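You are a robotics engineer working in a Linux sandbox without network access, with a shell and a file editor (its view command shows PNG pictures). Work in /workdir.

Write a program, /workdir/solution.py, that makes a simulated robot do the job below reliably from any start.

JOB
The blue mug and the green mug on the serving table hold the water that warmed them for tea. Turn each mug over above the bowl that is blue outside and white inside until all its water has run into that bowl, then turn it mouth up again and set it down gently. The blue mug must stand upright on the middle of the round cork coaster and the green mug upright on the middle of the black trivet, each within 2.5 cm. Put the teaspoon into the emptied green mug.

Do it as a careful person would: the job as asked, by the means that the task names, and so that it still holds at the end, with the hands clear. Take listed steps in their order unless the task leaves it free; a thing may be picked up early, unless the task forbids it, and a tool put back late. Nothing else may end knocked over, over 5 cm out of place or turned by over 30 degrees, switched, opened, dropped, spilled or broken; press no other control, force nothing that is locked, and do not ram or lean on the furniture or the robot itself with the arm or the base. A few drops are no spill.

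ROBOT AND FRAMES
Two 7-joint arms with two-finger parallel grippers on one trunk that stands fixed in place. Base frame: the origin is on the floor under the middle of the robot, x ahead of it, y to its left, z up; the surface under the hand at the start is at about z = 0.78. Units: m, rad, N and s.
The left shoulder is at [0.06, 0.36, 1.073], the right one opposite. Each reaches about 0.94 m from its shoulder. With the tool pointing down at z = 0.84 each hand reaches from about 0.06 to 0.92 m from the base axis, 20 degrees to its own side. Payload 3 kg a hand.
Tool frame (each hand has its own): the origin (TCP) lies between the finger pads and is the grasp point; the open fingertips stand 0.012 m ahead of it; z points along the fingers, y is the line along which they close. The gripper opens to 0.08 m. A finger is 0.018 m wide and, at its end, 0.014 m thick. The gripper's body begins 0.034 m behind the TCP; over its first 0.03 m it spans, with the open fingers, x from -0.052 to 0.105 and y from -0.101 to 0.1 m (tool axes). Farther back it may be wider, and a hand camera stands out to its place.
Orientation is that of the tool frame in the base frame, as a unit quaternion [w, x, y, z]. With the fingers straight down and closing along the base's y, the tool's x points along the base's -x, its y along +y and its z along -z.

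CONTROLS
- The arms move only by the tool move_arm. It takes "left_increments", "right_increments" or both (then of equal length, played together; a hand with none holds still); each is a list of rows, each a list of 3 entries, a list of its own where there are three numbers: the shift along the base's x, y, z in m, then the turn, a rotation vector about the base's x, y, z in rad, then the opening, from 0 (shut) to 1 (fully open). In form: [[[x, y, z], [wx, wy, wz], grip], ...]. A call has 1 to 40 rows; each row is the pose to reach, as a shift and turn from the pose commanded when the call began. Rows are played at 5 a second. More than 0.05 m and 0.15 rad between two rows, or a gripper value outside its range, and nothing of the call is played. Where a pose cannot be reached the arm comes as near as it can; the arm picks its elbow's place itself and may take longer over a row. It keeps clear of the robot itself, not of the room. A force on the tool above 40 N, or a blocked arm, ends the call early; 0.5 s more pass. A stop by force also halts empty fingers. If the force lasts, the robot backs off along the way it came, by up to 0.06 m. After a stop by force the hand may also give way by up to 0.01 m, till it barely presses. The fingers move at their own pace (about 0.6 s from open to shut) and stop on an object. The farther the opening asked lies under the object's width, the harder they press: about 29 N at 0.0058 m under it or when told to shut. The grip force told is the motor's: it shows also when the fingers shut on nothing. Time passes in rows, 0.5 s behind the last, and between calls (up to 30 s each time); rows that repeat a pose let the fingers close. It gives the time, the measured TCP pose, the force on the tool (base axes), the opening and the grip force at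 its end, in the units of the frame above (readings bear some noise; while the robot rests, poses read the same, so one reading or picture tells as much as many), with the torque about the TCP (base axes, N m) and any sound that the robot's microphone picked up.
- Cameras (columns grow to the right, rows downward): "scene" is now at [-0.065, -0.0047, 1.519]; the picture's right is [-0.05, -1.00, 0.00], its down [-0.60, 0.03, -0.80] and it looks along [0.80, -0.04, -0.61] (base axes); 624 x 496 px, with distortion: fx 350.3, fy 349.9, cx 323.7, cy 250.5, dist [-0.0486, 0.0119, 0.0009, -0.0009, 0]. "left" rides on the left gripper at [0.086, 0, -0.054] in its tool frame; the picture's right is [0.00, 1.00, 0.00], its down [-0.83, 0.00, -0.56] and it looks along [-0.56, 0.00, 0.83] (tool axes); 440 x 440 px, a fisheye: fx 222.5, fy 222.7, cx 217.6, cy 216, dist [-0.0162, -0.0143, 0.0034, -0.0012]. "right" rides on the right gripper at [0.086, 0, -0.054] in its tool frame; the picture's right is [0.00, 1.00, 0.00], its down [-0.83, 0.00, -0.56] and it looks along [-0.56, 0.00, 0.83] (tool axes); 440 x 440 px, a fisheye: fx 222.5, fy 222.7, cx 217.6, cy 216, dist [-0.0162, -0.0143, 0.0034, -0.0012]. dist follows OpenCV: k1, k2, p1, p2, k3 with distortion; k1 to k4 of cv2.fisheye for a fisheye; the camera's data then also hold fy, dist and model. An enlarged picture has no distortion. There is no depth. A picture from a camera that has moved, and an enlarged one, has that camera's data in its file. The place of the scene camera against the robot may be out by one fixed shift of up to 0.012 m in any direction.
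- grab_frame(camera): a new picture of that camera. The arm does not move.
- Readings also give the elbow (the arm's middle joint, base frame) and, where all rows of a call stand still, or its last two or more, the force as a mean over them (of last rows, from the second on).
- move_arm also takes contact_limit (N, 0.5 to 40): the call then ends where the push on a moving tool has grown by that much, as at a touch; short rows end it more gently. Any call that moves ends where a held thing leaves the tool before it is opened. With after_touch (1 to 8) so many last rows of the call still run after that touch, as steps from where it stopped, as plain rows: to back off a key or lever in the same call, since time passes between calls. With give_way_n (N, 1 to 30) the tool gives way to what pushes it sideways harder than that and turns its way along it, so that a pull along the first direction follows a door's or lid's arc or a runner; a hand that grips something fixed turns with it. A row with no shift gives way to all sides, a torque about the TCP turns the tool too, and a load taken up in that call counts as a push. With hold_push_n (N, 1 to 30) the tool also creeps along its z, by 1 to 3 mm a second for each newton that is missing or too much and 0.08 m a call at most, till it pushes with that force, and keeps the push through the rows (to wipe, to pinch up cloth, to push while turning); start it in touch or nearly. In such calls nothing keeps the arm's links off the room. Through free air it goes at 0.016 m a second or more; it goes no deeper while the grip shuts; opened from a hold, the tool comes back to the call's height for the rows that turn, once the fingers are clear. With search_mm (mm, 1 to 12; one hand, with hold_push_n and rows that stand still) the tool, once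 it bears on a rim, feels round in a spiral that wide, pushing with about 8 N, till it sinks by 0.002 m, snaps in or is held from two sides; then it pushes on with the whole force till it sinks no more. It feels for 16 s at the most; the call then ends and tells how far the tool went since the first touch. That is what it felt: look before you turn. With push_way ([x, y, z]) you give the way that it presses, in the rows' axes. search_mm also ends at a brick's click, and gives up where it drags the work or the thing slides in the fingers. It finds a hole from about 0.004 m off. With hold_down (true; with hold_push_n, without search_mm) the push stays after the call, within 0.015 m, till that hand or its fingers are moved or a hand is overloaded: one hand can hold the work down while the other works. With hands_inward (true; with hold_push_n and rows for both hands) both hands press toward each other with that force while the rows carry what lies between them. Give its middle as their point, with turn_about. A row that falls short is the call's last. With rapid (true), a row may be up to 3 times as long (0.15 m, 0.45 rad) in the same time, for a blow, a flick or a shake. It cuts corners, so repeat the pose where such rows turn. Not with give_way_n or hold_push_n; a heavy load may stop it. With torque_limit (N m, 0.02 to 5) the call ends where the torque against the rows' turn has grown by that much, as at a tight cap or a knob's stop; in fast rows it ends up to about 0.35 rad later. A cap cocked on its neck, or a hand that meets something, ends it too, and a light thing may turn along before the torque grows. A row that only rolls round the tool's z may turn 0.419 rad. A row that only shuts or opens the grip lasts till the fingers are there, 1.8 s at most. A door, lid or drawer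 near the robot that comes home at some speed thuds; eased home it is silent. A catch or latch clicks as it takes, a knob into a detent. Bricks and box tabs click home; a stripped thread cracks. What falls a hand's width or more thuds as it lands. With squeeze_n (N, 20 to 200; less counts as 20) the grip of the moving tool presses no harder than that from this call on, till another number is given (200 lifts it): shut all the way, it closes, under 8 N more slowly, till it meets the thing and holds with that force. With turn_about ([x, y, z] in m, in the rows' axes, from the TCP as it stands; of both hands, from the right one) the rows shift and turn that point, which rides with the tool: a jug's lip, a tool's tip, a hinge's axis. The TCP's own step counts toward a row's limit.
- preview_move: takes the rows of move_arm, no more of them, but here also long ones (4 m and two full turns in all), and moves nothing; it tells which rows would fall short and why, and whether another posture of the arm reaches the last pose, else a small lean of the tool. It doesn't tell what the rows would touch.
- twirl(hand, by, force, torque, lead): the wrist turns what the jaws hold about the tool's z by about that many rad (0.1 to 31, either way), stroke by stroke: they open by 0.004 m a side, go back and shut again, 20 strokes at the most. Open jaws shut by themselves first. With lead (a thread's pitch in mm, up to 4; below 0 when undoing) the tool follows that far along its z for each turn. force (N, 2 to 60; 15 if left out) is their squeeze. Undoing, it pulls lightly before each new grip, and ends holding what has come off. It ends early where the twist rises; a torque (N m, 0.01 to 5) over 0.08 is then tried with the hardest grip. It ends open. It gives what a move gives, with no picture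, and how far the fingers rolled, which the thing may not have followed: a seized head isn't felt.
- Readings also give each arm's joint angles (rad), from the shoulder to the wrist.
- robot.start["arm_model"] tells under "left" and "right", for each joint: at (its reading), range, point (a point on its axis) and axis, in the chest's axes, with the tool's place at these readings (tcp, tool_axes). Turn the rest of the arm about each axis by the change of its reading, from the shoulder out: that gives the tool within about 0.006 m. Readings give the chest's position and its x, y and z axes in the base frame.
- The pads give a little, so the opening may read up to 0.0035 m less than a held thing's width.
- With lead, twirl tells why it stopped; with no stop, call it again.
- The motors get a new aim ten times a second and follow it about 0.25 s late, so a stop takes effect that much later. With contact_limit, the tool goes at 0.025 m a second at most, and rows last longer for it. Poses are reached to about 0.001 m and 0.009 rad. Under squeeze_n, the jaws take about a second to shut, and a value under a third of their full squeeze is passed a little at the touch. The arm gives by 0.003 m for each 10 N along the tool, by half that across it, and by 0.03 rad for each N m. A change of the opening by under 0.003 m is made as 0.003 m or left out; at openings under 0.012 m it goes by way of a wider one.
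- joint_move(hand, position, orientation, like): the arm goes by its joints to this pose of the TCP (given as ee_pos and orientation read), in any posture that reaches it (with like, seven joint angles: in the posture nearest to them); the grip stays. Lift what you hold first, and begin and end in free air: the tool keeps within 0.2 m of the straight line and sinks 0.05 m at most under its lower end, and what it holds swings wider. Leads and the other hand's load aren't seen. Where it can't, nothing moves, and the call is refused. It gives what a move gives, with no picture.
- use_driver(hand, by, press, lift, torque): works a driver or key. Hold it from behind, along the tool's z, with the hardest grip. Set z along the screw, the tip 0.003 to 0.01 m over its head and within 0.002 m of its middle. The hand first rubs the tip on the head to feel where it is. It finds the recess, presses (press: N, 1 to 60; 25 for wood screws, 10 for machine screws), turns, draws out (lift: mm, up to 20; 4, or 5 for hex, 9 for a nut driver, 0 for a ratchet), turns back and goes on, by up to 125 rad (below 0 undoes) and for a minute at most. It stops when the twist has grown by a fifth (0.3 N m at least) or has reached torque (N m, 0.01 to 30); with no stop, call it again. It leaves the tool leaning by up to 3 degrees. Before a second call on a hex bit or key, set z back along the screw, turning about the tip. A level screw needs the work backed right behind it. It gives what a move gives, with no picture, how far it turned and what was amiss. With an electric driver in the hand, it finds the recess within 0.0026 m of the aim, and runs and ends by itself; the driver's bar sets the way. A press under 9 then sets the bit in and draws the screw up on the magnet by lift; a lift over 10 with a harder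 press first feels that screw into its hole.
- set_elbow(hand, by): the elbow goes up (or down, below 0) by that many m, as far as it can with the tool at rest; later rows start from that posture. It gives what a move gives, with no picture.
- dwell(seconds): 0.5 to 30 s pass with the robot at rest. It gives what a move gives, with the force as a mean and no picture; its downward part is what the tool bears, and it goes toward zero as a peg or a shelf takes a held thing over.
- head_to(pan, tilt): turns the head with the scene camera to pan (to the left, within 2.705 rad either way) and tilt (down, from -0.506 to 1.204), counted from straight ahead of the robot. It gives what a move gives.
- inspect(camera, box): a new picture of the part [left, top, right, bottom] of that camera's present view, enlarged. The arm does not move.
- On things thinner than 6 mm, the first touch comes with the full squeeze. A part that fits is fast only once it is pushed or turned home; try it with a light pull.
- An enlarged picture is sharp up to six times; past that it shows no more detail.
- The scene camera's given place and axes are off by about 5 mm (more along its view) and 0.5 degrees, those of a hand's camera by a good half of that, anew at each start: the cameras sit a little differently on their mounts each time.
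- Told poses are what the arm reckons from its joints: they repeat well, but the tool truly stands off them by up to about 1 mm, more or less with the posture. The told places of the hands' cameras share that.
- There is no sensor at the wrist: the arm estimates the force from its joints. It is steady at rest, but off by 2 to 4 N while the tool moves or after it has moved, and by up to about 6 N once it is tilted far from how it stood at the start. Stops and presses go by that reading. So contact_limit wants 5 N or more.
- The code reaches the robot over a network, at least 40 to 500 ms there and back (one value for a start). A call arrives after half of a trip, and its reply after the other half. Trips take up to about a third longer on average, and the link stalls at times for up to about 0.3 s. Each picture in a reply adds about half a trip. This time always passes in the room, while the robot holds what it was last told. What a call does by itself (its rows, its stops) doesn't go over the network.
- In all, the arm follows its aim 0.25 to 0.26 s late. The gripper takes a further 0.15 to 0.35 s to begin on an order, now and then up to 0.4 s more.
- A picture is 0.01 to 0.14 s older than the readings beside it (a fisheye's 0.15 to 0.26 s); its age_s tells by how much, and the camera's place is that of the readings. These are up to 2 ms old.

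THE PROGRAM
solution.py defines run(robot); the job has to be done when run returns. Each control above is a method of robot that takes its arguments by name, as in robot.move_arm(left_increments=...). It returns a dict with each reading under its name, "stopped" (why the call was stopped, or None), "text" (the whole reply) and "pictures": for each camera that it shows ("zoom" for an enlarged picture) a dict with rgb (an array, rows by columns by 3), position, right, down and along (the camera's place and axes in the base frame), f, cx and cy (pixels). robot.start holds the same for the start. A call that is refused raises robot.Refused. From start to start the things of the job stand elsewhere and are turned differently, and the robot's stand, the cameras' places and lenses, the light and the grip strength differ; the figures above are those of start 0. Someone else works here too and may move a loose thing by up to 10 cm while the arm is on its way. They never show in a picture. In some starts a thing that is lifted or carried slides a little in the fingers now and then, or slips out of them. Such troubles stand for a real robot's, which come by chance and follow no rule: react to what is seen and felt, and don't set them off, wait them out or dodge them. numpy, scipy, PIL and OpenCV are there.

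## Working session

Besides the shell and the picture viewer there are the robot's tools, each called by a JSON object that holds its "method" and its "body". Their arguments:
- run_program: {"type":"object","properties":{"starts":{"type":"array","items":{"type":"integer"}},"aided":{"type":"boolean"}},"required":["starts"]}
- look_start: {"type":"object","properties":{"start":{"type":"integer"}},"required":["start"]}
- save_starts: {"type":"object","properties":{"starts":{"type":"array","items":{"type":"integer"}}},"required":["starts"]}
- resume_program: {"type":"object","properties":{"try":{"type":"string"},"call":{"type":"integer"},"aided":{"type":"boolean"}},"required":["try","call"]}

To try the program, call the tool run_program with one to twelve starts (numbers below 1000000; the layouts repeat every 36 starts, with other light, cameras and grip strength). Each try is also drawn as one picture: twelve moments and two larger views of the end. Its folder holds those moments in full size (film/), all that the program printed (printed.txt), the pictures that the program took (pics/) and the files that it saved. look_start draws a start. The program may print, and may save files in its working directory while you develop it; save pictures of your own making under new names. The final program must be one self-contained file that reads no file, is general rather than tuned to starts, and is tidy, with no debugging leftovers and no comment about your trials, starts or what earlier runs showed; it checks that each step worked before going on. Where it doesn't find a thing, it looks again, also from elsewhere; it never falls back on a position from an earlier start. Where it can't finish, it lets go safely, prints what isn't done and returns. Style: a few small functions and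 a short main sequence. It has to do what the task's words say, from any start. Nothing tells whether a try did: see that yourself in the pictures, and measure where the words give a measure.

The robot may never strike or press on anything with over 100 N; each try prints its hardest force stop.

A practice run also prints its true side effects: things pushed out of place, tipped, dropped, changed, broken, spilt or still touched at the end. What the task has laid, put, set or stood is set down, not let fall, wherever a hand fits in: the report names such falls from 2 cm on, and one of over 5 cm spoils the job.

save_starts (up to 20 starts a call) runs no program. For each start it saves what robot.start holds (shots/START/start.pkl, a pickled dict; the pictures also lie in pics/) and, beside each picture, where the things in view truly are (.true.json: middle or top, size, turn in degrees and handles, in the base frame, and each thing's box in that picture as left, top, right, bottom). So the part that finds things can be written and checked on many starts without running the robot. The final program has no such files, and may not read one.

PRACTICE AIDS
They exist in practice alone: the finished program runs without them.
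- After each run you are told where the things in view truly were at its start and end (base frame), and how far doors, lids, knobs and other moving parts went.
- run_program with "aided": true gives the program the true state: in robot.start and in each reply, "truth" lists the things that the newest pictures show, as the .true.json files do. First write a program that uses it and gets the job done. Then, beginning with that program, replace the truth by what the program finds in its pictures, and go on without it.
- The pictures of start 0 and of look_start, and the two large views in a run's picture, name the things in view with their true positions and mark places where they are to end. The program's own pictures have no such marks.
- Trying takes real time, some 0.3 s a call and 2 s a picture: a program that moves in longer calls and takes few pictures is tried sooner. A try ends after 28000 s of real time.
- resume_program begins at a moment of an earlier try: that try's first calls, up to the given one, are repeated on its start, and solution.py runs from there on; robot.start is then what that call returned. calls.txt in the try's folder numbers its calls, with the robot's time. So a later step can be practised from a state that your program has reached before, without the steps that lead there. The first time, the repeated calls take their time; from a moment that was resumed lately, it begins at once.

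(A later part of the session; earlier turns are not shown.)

View /tmp/a.png

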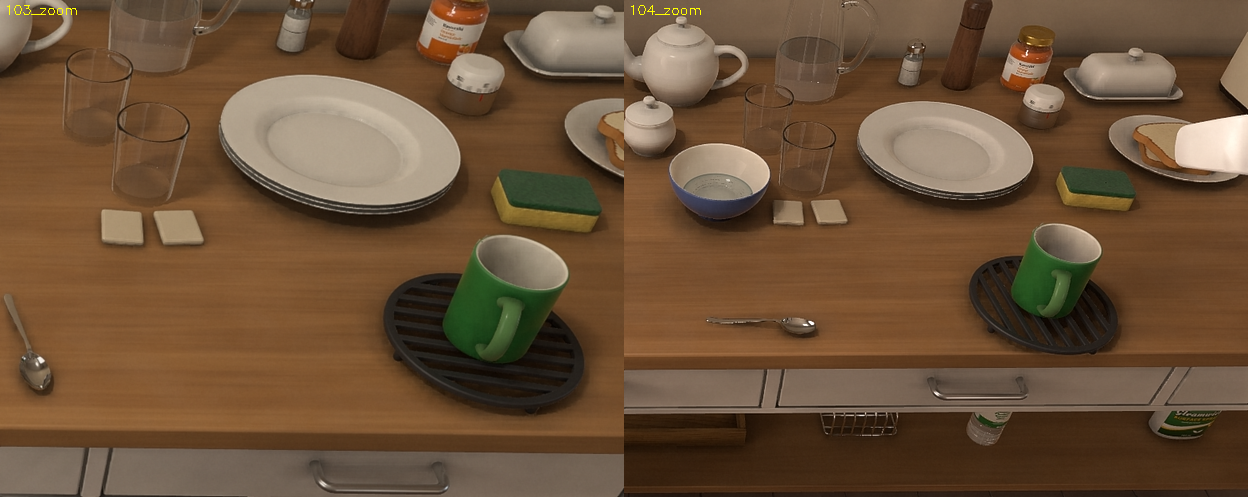

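```bash
cd /workdir/dev && cat p1_geo.py && cat p2_vision.py
```

```text
"""Empty both mugs into the slop bowl, stand them on their mats, put the teaspoon into the green one.

The head camera finds the things and a hand's camera measures each again before it is touched.
Mugs are held by the handle. Every motion is first tried on a model of the arm, to keep the
joints off their limits and the hand off the crockery. Poses are 4 x 4 matrices in the base frame.
"""
from collections import Counter, namedtuple
from contextlib import suppress
from functools import partial

import cv2
import numpy as np
from numpy.linalg import inv, norm
from scipy.optimize import least_squares
from scipy.spatial.transform import Rotation

TABLE = 0.78
TABLE_TOP = (0.78, -0.04), (0.3, 0.68)  # the middle of the part that is searched, and its reach in x and y
CLEAR = TABLE + 0.105  # whatever is carried stays above this, and so above the crockery
HIGH = TABLE + 0.3  # the arms change their posture at this height
OPEN = 0.55
TRIES = 6
STRAIGHT_ELBOW = 0.5
POSTURES = ((-2, 1), (0.2, 1.3), (-1, 2), (1.5, 2.5), (-2.7, 2.7), (-0.4, 2), (-3.4, 1.9))
SWIVEL = (-1.5, 1.5)
PARKED = (-1.76, 0.39, 1.14, 2.08, -2.06, -0.3, -1.75)

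# A round thing: its top edge, the shade inside that edge, and the colour of its outer wall.
Round = namedtuple("Round", "radius height shade wall")
ROUND = {
    "coaster": Round(0.05, 0.006, "cork", None),
    "trivet": Round(0.09, 0.018, "iron", None),
    "bowl": Round(0.074, 0.068, "white", "blue"),
    "blue mug": Round(0.0395, 0.095, "white", "blue"),
    "green mug": Round(0.0395, 0.095, "white", "green"),
}
THINGS = (*ROUND, "teaspoon")
MATS = {"blue mug": "coaster", "green mug": "trivet"}
# A mug's frame stands on the middle of its foot, with x pointing away from the handle.
MUG_RADIUS, MUG_HEIGHT, MUG_FLOOR = 0.039, 0.095, 0.009
HANDLE = np.array([[-0.063, 0, 0.077], [-0.070, 0, 0.068], [-0.072, 0, 0.057], [-0.069, 0, 0.043]])
# The spoon's frame lies on the table under its middle, with x pointing to its scoop.
SPOON_TIP = np.array([0.07, 0, 0.01])
# Balls (x, y, z, radius) in the tool frame that cover the gripper's body, its camera and the wrist.
CAMERA = np.array([0.086, 0, -0.054])
HAND = np.array(
    [[0, y, z, 0.028] for y in (-0.08, -0.04, 0, 0.04, 0.08) for z in (-0.056, -0.09)]
    + [[-0.04, 0, -0.058, 0.022], [0.09, 0, -0.062, 0.022], [0.055, 0, -0.08, 0.012]]
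    + [[0, y, -0.125, 0.03] for y in (-0.06, 0.06)]
    + [[0, 0, z, 0.05] for z in (-0.13, -0.19, -0.25)])


class Trouble(Exception):
    """A step did not work."""


class OutOfReach(Trouble):
    """None of the paths tried suits the arm."""


# ---------------------------------------------------------------- geometry

def vector(x, y, z):
    return np.stack(np.broadcast_arrays(x, y, z), -1).astype(float)


def frame(at=(0, 0, 0), turn=(0, 0, 0)):
    """Poses from places and rotation vectors, in any batch shape."""
    at, turn = np.broadcast_arrays(np.array(at, float), np.array(turn, float))
    poses = np.zeros(at.shape[:-1] + (4, 4))
    poses[..., :3, :3] = Rotation.from_rotvec(turn.reshape(-1, 3).copy()).as_matrix().reshape(at.shape + (3,))
    poses[..., :3, 3], poses[..., 3, 3] = at, 1
    return poses


def upright(at, heading=0):
    return frame(at, vector(0, 0, heading))


def aim(at, heading, dip, roll=0):
    """The tool pointing along a heading, dipped below level; its camera is on top unless rolled."""
    return upright(at, heading) @ frame(turn=vector(0, np.pi / 2 + dip, 0)) @ upright((0, 0, 0), np.pi + roll)


def place(poses):
    return poses[..., :3, 3]


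def heading(pose):
    return np.arctan2(pose[1, 0], pose[0, 0])


def tilt(poses):
    return np.arccos(np.clip(poses[..., 2, 2], -1, 1))


def carry(poses, points):
    """Points given in the poses' own frames, in the outer frame."""
    return np.asarray(points) @ np.swapaxes(poses[..., :3, :3], -1, -2) + poses[..., None, :3, 3]


def raised(poses, by):
    return frame(vector(0, 0, by)) @ poses


def difference(start, end):
    """The shift and the rotation vector that lead from one pose to another."""
    turn = end[..., :3, :3] @ np.swapaxes(start[..., :3, :3], -1, -2)
    return place(end) - place(start), Rotation.from_matrix(turn.reshape(-1, 3, 3)).as_rotvec().reshape(turn.shape[:-1])


def blend(start, end, part):
    shift, turn = difference(start, end)
    poses = frame(turn=turn * part) @ start
    poses[..., :3, 3] = place(start) + shift * part
    return poses


def strides(start, end, length, angle):
    """How many steps of at most that length and angle lead from one pose to another."""
    shift, turn = difference(start, end)
    return np.maximum(norm(shift, axis=-1) / length, norm(turn, axis=-1) / angle)


def paced(path, speed):
    """Poses along a path, one for each row of a move, that start and end softly."""
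    marks = np.cumsum(np.r_[0, strides(path[:-1], path[1:], 0.03 * speed, 0.12 * speed) + 1e-6])
    rows = np.arange(1, int(marks[-1]) + 4)
    done = np.cumsum(np.minimum(np.minimum(rows, rows[::-1]), 3))
    at = np.interp(done / done[-1] * marks[-1], marks, np.arange(len(path)))
    leg = np.minimum(at.astype(int), len(path) - 2)
    return blend(path[leg], path[leg + 1], (at - leg)[:, None])


def overhead(poses):
    """The poses taken up high, and back from the tall things at the table's far side."""
    return frame(vector(np.minimum(0.7 - place(poses)[..., 0], 0), 0, HIGH - place(poses)[..., 2])) @ poses


def join(*poses):
    """Paths from their poses in turn, in any batch shape."""
    return np.stack(np.broadcast_arrays(*poses), -3)


def chain(*paths):
    """Paths one after the other, in any batch shape."""
    return join(*(pose for path in paths for pose in np.moveaxis(path, -3, 0)))


def circle(radius, z=0, count=48):
    angle = np.linspace(0, 2 * np.pi, count, endpoint=False)
    return vector(radius * np.cos(angle), radius * np.sin(angle), z)


def apart(one, other):
    """The level distance between two poses."""
    return norm((place(one) - place(other))[..., :2], axis=-1)


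def spread(count, *ranges, seed=0):
    """Columns of values scattered over the given ranges."""
    return np.random.default_rng(seed).uniform(*np.transpose(ranges), (count, len(ranges))).T


MUG_OUTLINE = np.r_[circle(MUG_RADIUS + 0.002), circle(MUG_RADIUS + 0.002, MUG_HEIGHT)]
SPOON_OUTLINE = circle(1, 0.007, 16) * (0.055, 0.02, 1) + (0.02, 0, 0)


# ---------------------------------------------------------------- seeing

def ramp(values, low, high):
    return np.clip((values - low) / (high - low), 0, 1)


class View:
    """A picture, as maps of shades that are measured against the table's wood."""

    def __init__(self, picture):
        self.camera = picture
        self.eye = np.array(picture["position"])
        logs = np.log(cv2.GaussianBlur(picture["rgb"].astype(np.float32), (0, 0), 0.6) + 6)
        colour = np.dstack([logs[..., 2] - logs[..., 0], logs[..., 1] - logs[..., 0], logs.mean(2)])
        self.maps = {"colour": colour}
        table = self.sample("colour", vector(*spread(3000, (0.58, 0.95), (-0.55, 0.4)), TABLE))
        wood = table[(table[:, 0] < -0.4) & (table[:, 1] < -0.1)]
        if len(wood) < 20:
            raise Trouble("the table is not in view")
        colour -= np.median(wood, 0)
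        cold, leafy, light = np.moveaxis(colour, 2, 0)
        blue, green = ramp(cold, 0.8, 1.1), ramp(leafy - 0.45 * cold, 0.1, 0.35)
        white = ramp(cold, 0.15, 0.45) * (1 - blue) * (1 - green) * ramp(light, -0.9, -0.5)
        coloured = blue + green > 0.3
        self.maps.update(blue=blue, green=green, white=white,
                         cork=np.where(coloured | (cold > 0.3), np.nan, light / 0.3),
                         iron=np.where(coloured | (cold > 0.3) & (light > 0), np.nan, -light / 0.5))

    def pixels(self, points):
        cam = self.camera
        x, y, z = ((points - self.eye) @ np.array(cam[axis]) for axis in ("right", "down", "along"))
        k = cam.get("dist", np.zeros(5))
        if cam.get("model") == "fisheye":
            off = np.hypot(x, y) + 1e-9
            t = np.arctan2(off, z)
            gain = np.where(t < 1.1, t * (1 + k[0] * t**2 + k[1] * t**4 + k[2] * t**6 + k[3] * t**8), 9) / off
            x, y = x * gain, y * gain
        else:
            x, y = x / np.maximum(z, 1e-3), y / np.maximum(z, 1e-3)
            r = x * x + y * y
            gain = 1 + k[0] * r + k[1] * r**2 + k[4] * r**3
            x, y = (x * gain + 2 * k[2] * x * y + k[3] * (r + 2 * x * x),
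                    y * gain + 2 * k[3] * x * y + k[2] * (r + 2 * y * y))
        return np.stack([cam["cx"] + cam["f"] * x, cam["cy"] + cam.get("fy", cam["f"]) * y], -1)

    def sample(self, shade, points):
        """The shade where these points appear; NaN where they are out of sight."""
        image = self.maps[shade]
        at = self.pixels(points).astype(np.float32).reshape(-1, points.shape[-2], 2)
        values = cv2.remap(image, at, None, cv2.INTER_LINEAR, borderValue=(np.nan,) * 3)
        return values.reshape(points.shape[:-1] + image.shape[2:])

    def hide(self, points):
        """Blank the part of the picture that a body with these corners covers."""
        mask = np.zeros(self.maps["white"].shape, np.uint8)
        cv2.fillConvexPoly(mask, cv2.convexHull(self.pixels(points).astype(np.int32)), 1)
        for image in self.maps.values():
            image[mask > 0] = np.nan


def level_grid(middle, reach, step, z):
    """A grid of points on a level, reaching that far in x and y from the middle."""
    x, y = (np.arange(-r, r, step) + m for m, r in zip(middle, np.broadcast_to(reach, 2)))
    return vector(x[:, None], y, z)


def spot_round(view, thing, middle, reach, level, step=0.002):
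    """The score and place of the best match for a round thing's top edge within reach."""
    pad = round((thing.radius + 0.012) / step)
    grid = level_grid(middle, np.add(reach, pad * step), step, level + thing.height)
    rows, columns = np.subtract(grid.shape[:2], 2 * pad)

    def around(image, radius):
        offsets = np.round(circle(radius, count=32)[:, :2] / step).astype(int) + pad
        return np.array([image[i:i + rows, j:j + columns] for i, j in offsets])

    shade = view.sample(thing.shade, grid)
    contrast = around(shade, thing.radius - 0.005) - around(shade, thing.radius + 0.005)
    score = np.nan_to_num(np.clip(contrast, -1, 1)).mean(0)
    if thing.wall and (thing.radius < 0.05 or norm(view.eye[:2] - middle) > 0.35):
        wall = np.nan_to_num(around(view.sample(thing.wall, grid), thing.radius + 0.005)).mean(0)
        score *= ramp(wall, 0, 0.12)
    i, j = np.unravel_index(score.argmax(), score.shape)
    return score[i, j], grid[i + pad, j + pad]


def fit_edge(view, thing, top):
    """Fit a thing's top edge to the picture; top gives its pose for two offsets, in m.

    Gives the fitted pose and the share of the circle along which the edge shows.
    """
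    spokes, offsets = circle(1, count=72), np.zeros(2)

    def misses(offsets, rays):
        pose = top(*offsets)
        hits = view.eye + rays * ((place(pose) - view.eye) @ pose[:3, 2] / (rays @ pose[:3, 2]))[:, None]
        return norm(hits - place(pose), axis=1) - thing.radius

    for window in (0.012, 0.007, 0.005):
        points = carry(top(*offsets), spokes[:, None] * (thing.radius + np.linspace(-window, window, 41))[:, None])
        profile = view.sample(thing.shade, points) - (view.sample(thing.wall, points) if thing.wall else 0)
        drop = np.nan_to_num(profile[:, :-12] - profile[:, 12:])
        found = drop.max(1) > 0.3
        if found.sum() < 10:
            return top(*offsets), 0.0
        weight = np.maximum(drop - 0.7 * drop.max(1, keepdims=True), 0)[found, :, None]
        rays = (weight * points[found, 6:-6]).sum(1) / weight.sum(1) - view.eye
        fit = least_squares(misses, offsets, args=(rays,), loss="cauchy", f_scale=0.002, x_scale=0.001)
        offsets = fit.x
    return top(*offsets), np.sum(np.abs(fit.fun) < 0.003) / len(spokes)


def find_round(view, thing, middle, reach, level):
    """The score and the pose of a round thing that stands on a level."""
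    score, at = spot_round(view, thing, middle, reach, level)
    top, share = fit_edge(view, thing, lambda x, y: frame(at + (x, y, 0)))
    return min(score, share), raised(top, -thing.height)


def find_handle(view, thing, mug):
    """The mug's pose with its heading, from where the handle stands out of its outline."""
    headings = np.radians(np.arange(-180, 180, 1.5))
    poses = upright(place(mug), headings)
    left, middle, right = (view.sample(thing.wall, carry(poses, HANDLE + (0, y, 0))) for y in (-0.011, 0, 0.011))
    score = np.nan_to_num(middle - np.maximum(left, right)).clip(0).mean(1)
    if score.max() < 0.15:
        raise Trouble("the mug's handle does not show")
    ways = np.exp(1j * headings)
    weight = np.maximum(score - score.max() / 2, 0) * (np.abs(ways - ways[score.argmax()]) < 0.4)
    return upright(place(mug), np.angle(weight @ ways))


def find_held_mug(view, thing, tool, held):
    """The mug's pose in the tool frame, from its rim; it swings about the grasp when it slides."""
    rim = held @ frame((0, 0, MUG_HEIGHT))
    fits = [fit_edge(view, thing, lambda sag, side: tool @ frame((0, side, 0), (0, swing + sag / 0.07, 0)) @ rim)
            for swing in (0, -0.15, 0.15, -0.3, 0.3)]
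    top, share = max(fits, key=lambda fit: round(fit[1], 1))
    if share < 0.4:
        raise Trouble("the mug does not show in the hand")
    return inv(tool) @ top @ frame((0, 0, -MUG_HEIGHT))


def find_spoon(view, middle, reach, step=0.002):
    """The score and pose of the best match for a spoon's outline with bare wood around it."""
    grid = level_grid(middle, np.add(reach, 0.09), step, TABLE + 0.006)
    colour = view.sample("colour", grid)
    seen = np.isfinite(colour[..., 0])
    levels = np.clip(np.nan_to_num(colour) * 80 + 128, 0, 255).astype(np.uint8)
    change = (levels.astype(np.float32) - cv2.medianBlur(levels, 2 * round(0.03 / step) + 1)) / 80
    odd = ramp(np.hypot(change[..., 0] / 0.3, change[..., 2] / 0.8), 0.25, 0.8) * seen
    foreign = np.where(seen, np.maximum(odd, ramp(np.abs(colour[..., 0]), 0.2, 0.4)), 0.5)
    window = level_grid((step / 2,) * 2, round(0.085 / step) * step + step / 2 - 1e-6, step, 0)

    def mean_over(image, part):
        return cv2.filter2D(image.astype(np.float32), -1, (part / part.sum()).astype(np.float32))

    best = (-1, None)
    for way in np.radians(np.arange(0, 360, 4)):
        x, y, _ = np.moveaxis(carry(upright((0, 0, 0), -way), window), -1, 0)
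        scoop = np.hypot((x - 0.047) / 0.023, y / 0.0145)
        stem = np.maximum(np.abs(x + 0.023) - 0.044, np.abs(y))
        body = np.minimum(mean_over(odd, 1.0 * (scoop < 1)), mean_over(odd, ramp(stem, 0.004, 0.002)))
        score = body - mean_over(foreign, 1.0 * ((scoop > 1.25) & (stem > 0.007) & ((scoop < 1.7) | (stem < 0.014))))
        i, j = np.unravel_index(score.argmax(), score.shape)
        if score[i, j] > best[0]:
            best = (score[i, j], upright((*grid[i, j, :2], TABLE), way))
    return best
```

```bash
cd /workdir/dev && cat p3_arm.py
```

```text
# ---------------------------------------------------------------- the arms

def from_axes(at, axes):
    pose = frame(at)
    pose[:3, :3] = np.transpose(axes)
    return pose


def clearance(centres, radii, crockery):
    """The least gap between balls and upright cylinders (x, y, radius, top)."""
    x, y, z = np.moveaxis(centres[..., None], -2, 0)
    out, up = np.hypot(x - crockery[:, 0], y - crockery[:, 1]) - crockery[:, 2], z - crockery[:, 3]
    gaps = np.where((out > 0) & (up > 0), np.hypot(out, up), np.maximum(out, up))
    return (gaps.min(-1) - radii).min(-1)


class Model:
    """An arm's joints, for trying out whole batches of paths before one of them is driven."""

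    def __init__(self, start, side):
        told = start["arm_model"][side]
        chest = from_axes(start["chest position"], start["chest axes"])
        self.zero, self.tool = np.array(told["at"]), chest @ from_axes(told["tcp"], told["tool_axes"])
        self.points, self.axes = carry(chest, told["point"]), np.array(told["axis"]) @ chest[:3, :3].T
        self.shoulder = self.points[0]
        self.low, self.high = np.transpose(told["range"])
        self.low[3] = STRAIGHT_ELBOW
        self.twists = np.zeros((7, 4, 4))
        self.twists[:, :3, :3] = np.cross(np.eye(3), self.axes[:, None])
        self.twists[:, :3, 3] = np.cross(self.points, self.axes)

    def forward(self, joints):
        """The tool's pose, a point and the axis of each joint, and how each joint moves the tool."""
        links = [np.broadcast_to(np.eye(4), (len(joints), 4, 4))]
        for twist, angle in zip(self.twists, (joints - self.zero).T[..., None, None]):
            links.append(links[-1] @ (np.eye(4) + np.sin(angle) * twist + (1 - np.cos(angle)) * (twist @ twist)))
        turns = np.stack(links[1:], 1)
        points = np.einsum("njab,jb->nja", turns[..., :3, :3], self.points) + place(turns)
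        axes = np.einsum("njab,jb->nja", turns[..., :3, :3], self.axes)
        tool = links[-1] @ self.tool
        return tool, points, axes, np.concatenate([np.cross(axes, place(tool)[:, None] - points), 0.3 * axes], 2)

    def toward(self, joints, goals):
        """One least-motion step of the joints toward the goals."""
        tool, _, _, rates = self.forward(joints)
        shift, turn = difference(tool, goals)
        errors = np.concatenate([shift, 0.3 * turn], 1)[..., None]
        step = (rates @ np.linalg.solve(np.swapaxes(rates, 1, 2) @ rates + 1e-4 * np.eye(6), errors))[..., 0]
        return joints + step / np.maximum(1, np.abs(step).max(1, keepdims=True) / 0.5)

    def reach(self, joints, goals):
        """Postures near these that reach the goals, as far as there are any."""
        for _ in range(20):
            joints = np.clip(self.toward(joints, goals), self.low + 0.2, self.high - 0.2)
        return self.toward(joints, goals)

    def swivel(self, joints, goals, by):
        """The postures with the elbow swung on by a little, the tool staying at the goals."""
        rates = self.forward(joints)[3]
        slack = np.stack([(-1) ** i * np.linalg.det(np.delete(rates, i, 1)) for i in range(7)], 1)
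        return self.toward(joints + slack * (by / (norm(slack, axis=1) + 1e-12))[:, None], goals)

    def room(self, joints, goals, crockery):
        """How far postures are from trouble: in rad from a joint's limit, in dm from a thing."""
        tool, points, axes, rates = self.forward(joints)
        shift, turn = difference(tool, goals)
        agility = np.abs(np.linalg.eigvalsh(np.swapaxes(rates, 1, 2) @ rates)[:, 0]) ** 0.5
        elbow, wrist = points[:, 3], points[:, 5]
        arm = np.stack([wrist + 0.06 * axes[:, 5], wrist - 0.06 * axes[:, 5], 0.6 * wrist + 0.4 * elbow], 1)
        return np.min([np.minimum(joints - self.low, self.high - joints).min(1),
                       5 * agility - 0.08,
                       1 - 200 * norm(shift, axis=1) - 50 * norm(turn, axis=1),
                       10 * clearance(carry(goals, HAND[:, :3]), HAND[:, 3], crockery) + 0.1,
                       10 * clearance(arm, 0.065, crockery),
                       5 * (elbow[:, 1] * np.sign(self.shoulder[1]) - 0.18)], 0)

    def follow(self, joints, paths, swivels, crockery):
        """The least room along each path; the elbow swivels where a path repeats a pose.

        Where there is no room, the value lies the farther below zero the sooner the path fails.
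        """
        joints = np.array(np.broadcast_to(joints, (len(paths), 7)))
        room = self.room(joints, paths[:, 0], crockery)
        for leg in range(1, paths.shape[1]):
            alive = room > 0
            room[~alive] -= 0.1
            if not alive.any():
                continue
            start, end = paths[alive, leg - 1], paths[alive, leg]
            pause = np.array_equal(start, end)
            count = 6 if pause else int(strides(start, end, 0.04, 0.15).max()) + 1
            for part in np.linspace(0, 1, count + 1)[1:]:
                goals, before = blend(start, end, part), joints[alive]
                after = self.swivel(before, goals, swivels[alive] / count) if pause else self.toward(before, goals)
                joints[alive] = after = self.toward(after, goals)
                whirl = np.abs(after - before).max(1)
                room[alive] = np.min([room[alive], self.room(after, goals, crockery), 0.65 - whirl], 0)
        return room


def search(rate, ranges):
    """Ever finer random search for values with ample room and little cost.

    rate takes a row of trial values for each range, and gives their rooms and costs.
    """
    random, (low, high) = np.random.default_rng(0), np.transpose(ranges)
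    count = 40 * len(ranges)
    values = random.uniform(low, high, (6 * count, len(ranges)))
    for scatter in (0.15, 0.1, 0.07, 0.05, 0.03, 0.02, 0):
        room, cost = rate(values.T)
        order = np.argsort(np.where(room > 0, cost - np.minimum(room, 0.35), 9 - room))
        leaders = values[order[:count // 10]]
        offspring = random.normal(random.choice(leaders, count), scatter * (high - low))
        values = np.r_[leaders, np.clip(offspring, low, high)]
    if room[order[0]] < 0.08:
        raise OutOfReach("the arm has no room for that")
    return leaders[0]


class Arm:
    """An arm of the robot with its latest readings."""

    def __init__(self, robot, side):
        self.robot, self.side, self.model = robot, side, Model(robot.start, side)
        self.outward = np.sign(self.model.shoulder[1])
        self.reading, self.grip = robot.start, OPEN
        self.load = None

    def read(self, name):
        return np.array(self.reading[f"{self.side}_{name}"])

    @property
    def pose(self):
        return frame(self.read("ee_pos"), Rotation.from_quat(np.roll(self.read("orientation"), -1)).as_rotvec())

    def bearing(self, pose):
        """The heading from the shoulder to a pose."""
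        way = place(pose) - self.model.shoulder
        return np.arctan2(way[..., 1], way[..., 0])

    def view(self):
        return View(self.robot.grab_frame(camera=self.side)["pictures"][self.side])

    def choose(self, options, ranges, crockery):
        """The values for which options gives the best path from here; the elbow is set for it."""
        joints = self.read("joint angles")[None]
        here = self.model.forward(joints)[0]

        def rate(values):
            paths, cost = options(*values[1:])
            room = self.model.follow(joints, chain(here, here, paths), values[0], crockery)
            return room, cost + 0.05 * np.abs(values[0])

        swivel, *values = search(rate, (SWIVEL, *ranges))
        hops = round(abs(swivel) / 0.3)
        for _ in range(hops):
            joints = self.model.swivel(joints, here, swivel / hops)
            self.swing(here[0], joints[0])
        return values

    def enter(self, options, ranges, crockery):
        """Like choose, but in any posture: the arm takes it high up and goes to the start of the path."""

        def rate(values):
            paths, cost = options(*values[8:])
            above = overhead(paths[:, :1])
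            room = self.model.follow(self.model.reach(values[:7].T, above[:, 0]), chain(above, paths), values[7], crockery)
            return room, cost + 0.05 * np.abs(values[7])

        values = search(rate, (*POSTURES, SWIVEL, *ranges))
        start = options(*values[8:])[0][:1]
        self.rise()
        self.swing(overhead(start)[0], self.model.reach(values[None, :7], overhead(start))[0])
        self.move(start)
        return values[8:]

    def rise(self):
        if place(self.pose)[2] < HIGH - 0.02:
            self.move([overhead(self.pose)], strict=False)

    def swing(self, pose, posture):
        """Go to a pose by the joints."""
        orientation = np.roll(Rotation.from_matrix(pose[:3, :3]).as_quat(), 1)
        self.reading = self.robot.joint_move(hand=self.side, position=place(pose).tolist(),
                                             orientation=orientation.tolist(), like=list(map(float, posture)))

    def park(self):
        pose = aim((0.6, 0.6 * self.outward, HIGH), 0, 0.6)
        if apart(self.pose, pose) > 0.02:
            self.rise()
            self.swing(pose, PARKED)

    def play(self, shifts, turns, **options):
        rows = [[shift.tolist(), turn.tolist(), self.grip] for shift, turn in zip(shifts, turns)]
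        self.reading = self.robot.move_arm(**{f"{self.side}_increments": rows}, **options)

    def fingers(self, grip):
        self.grip = grip
        self.play(np.zeros((4, 3)), np.zeros((4, 3)))

    def move(self, path, speed=1.0, touch=None, strict=True):
        """Drive through the poses of a path. With touch (N), tell whether a touch ended it."""
        poses = paced(np.concatenate([[self.pose], path]), speed)
        for batch in np.array_split(poses, (len(poses) + 39) // 40):
            self.play(*difference(self.pose, batch), **({"contact_limit": touch} if touch else {}))
            if self.load and self.read("opening") < 0.002:
                name, self.load = self.load.name, None
                raise Trouble(f"the {name} has slipped out of the fingers")
            if self.reading["stopped"]:
                if touch or not strict:
                    return True
                raise Trouble(f"the {self.side} arm was stopped: {self.reading['stopped']}")
            if strict and strides(self.pose, batch[-1], 0.012, 0.08) > 1:
                raise Trouble(f"the {self.side} arm falls short")
        return False
```

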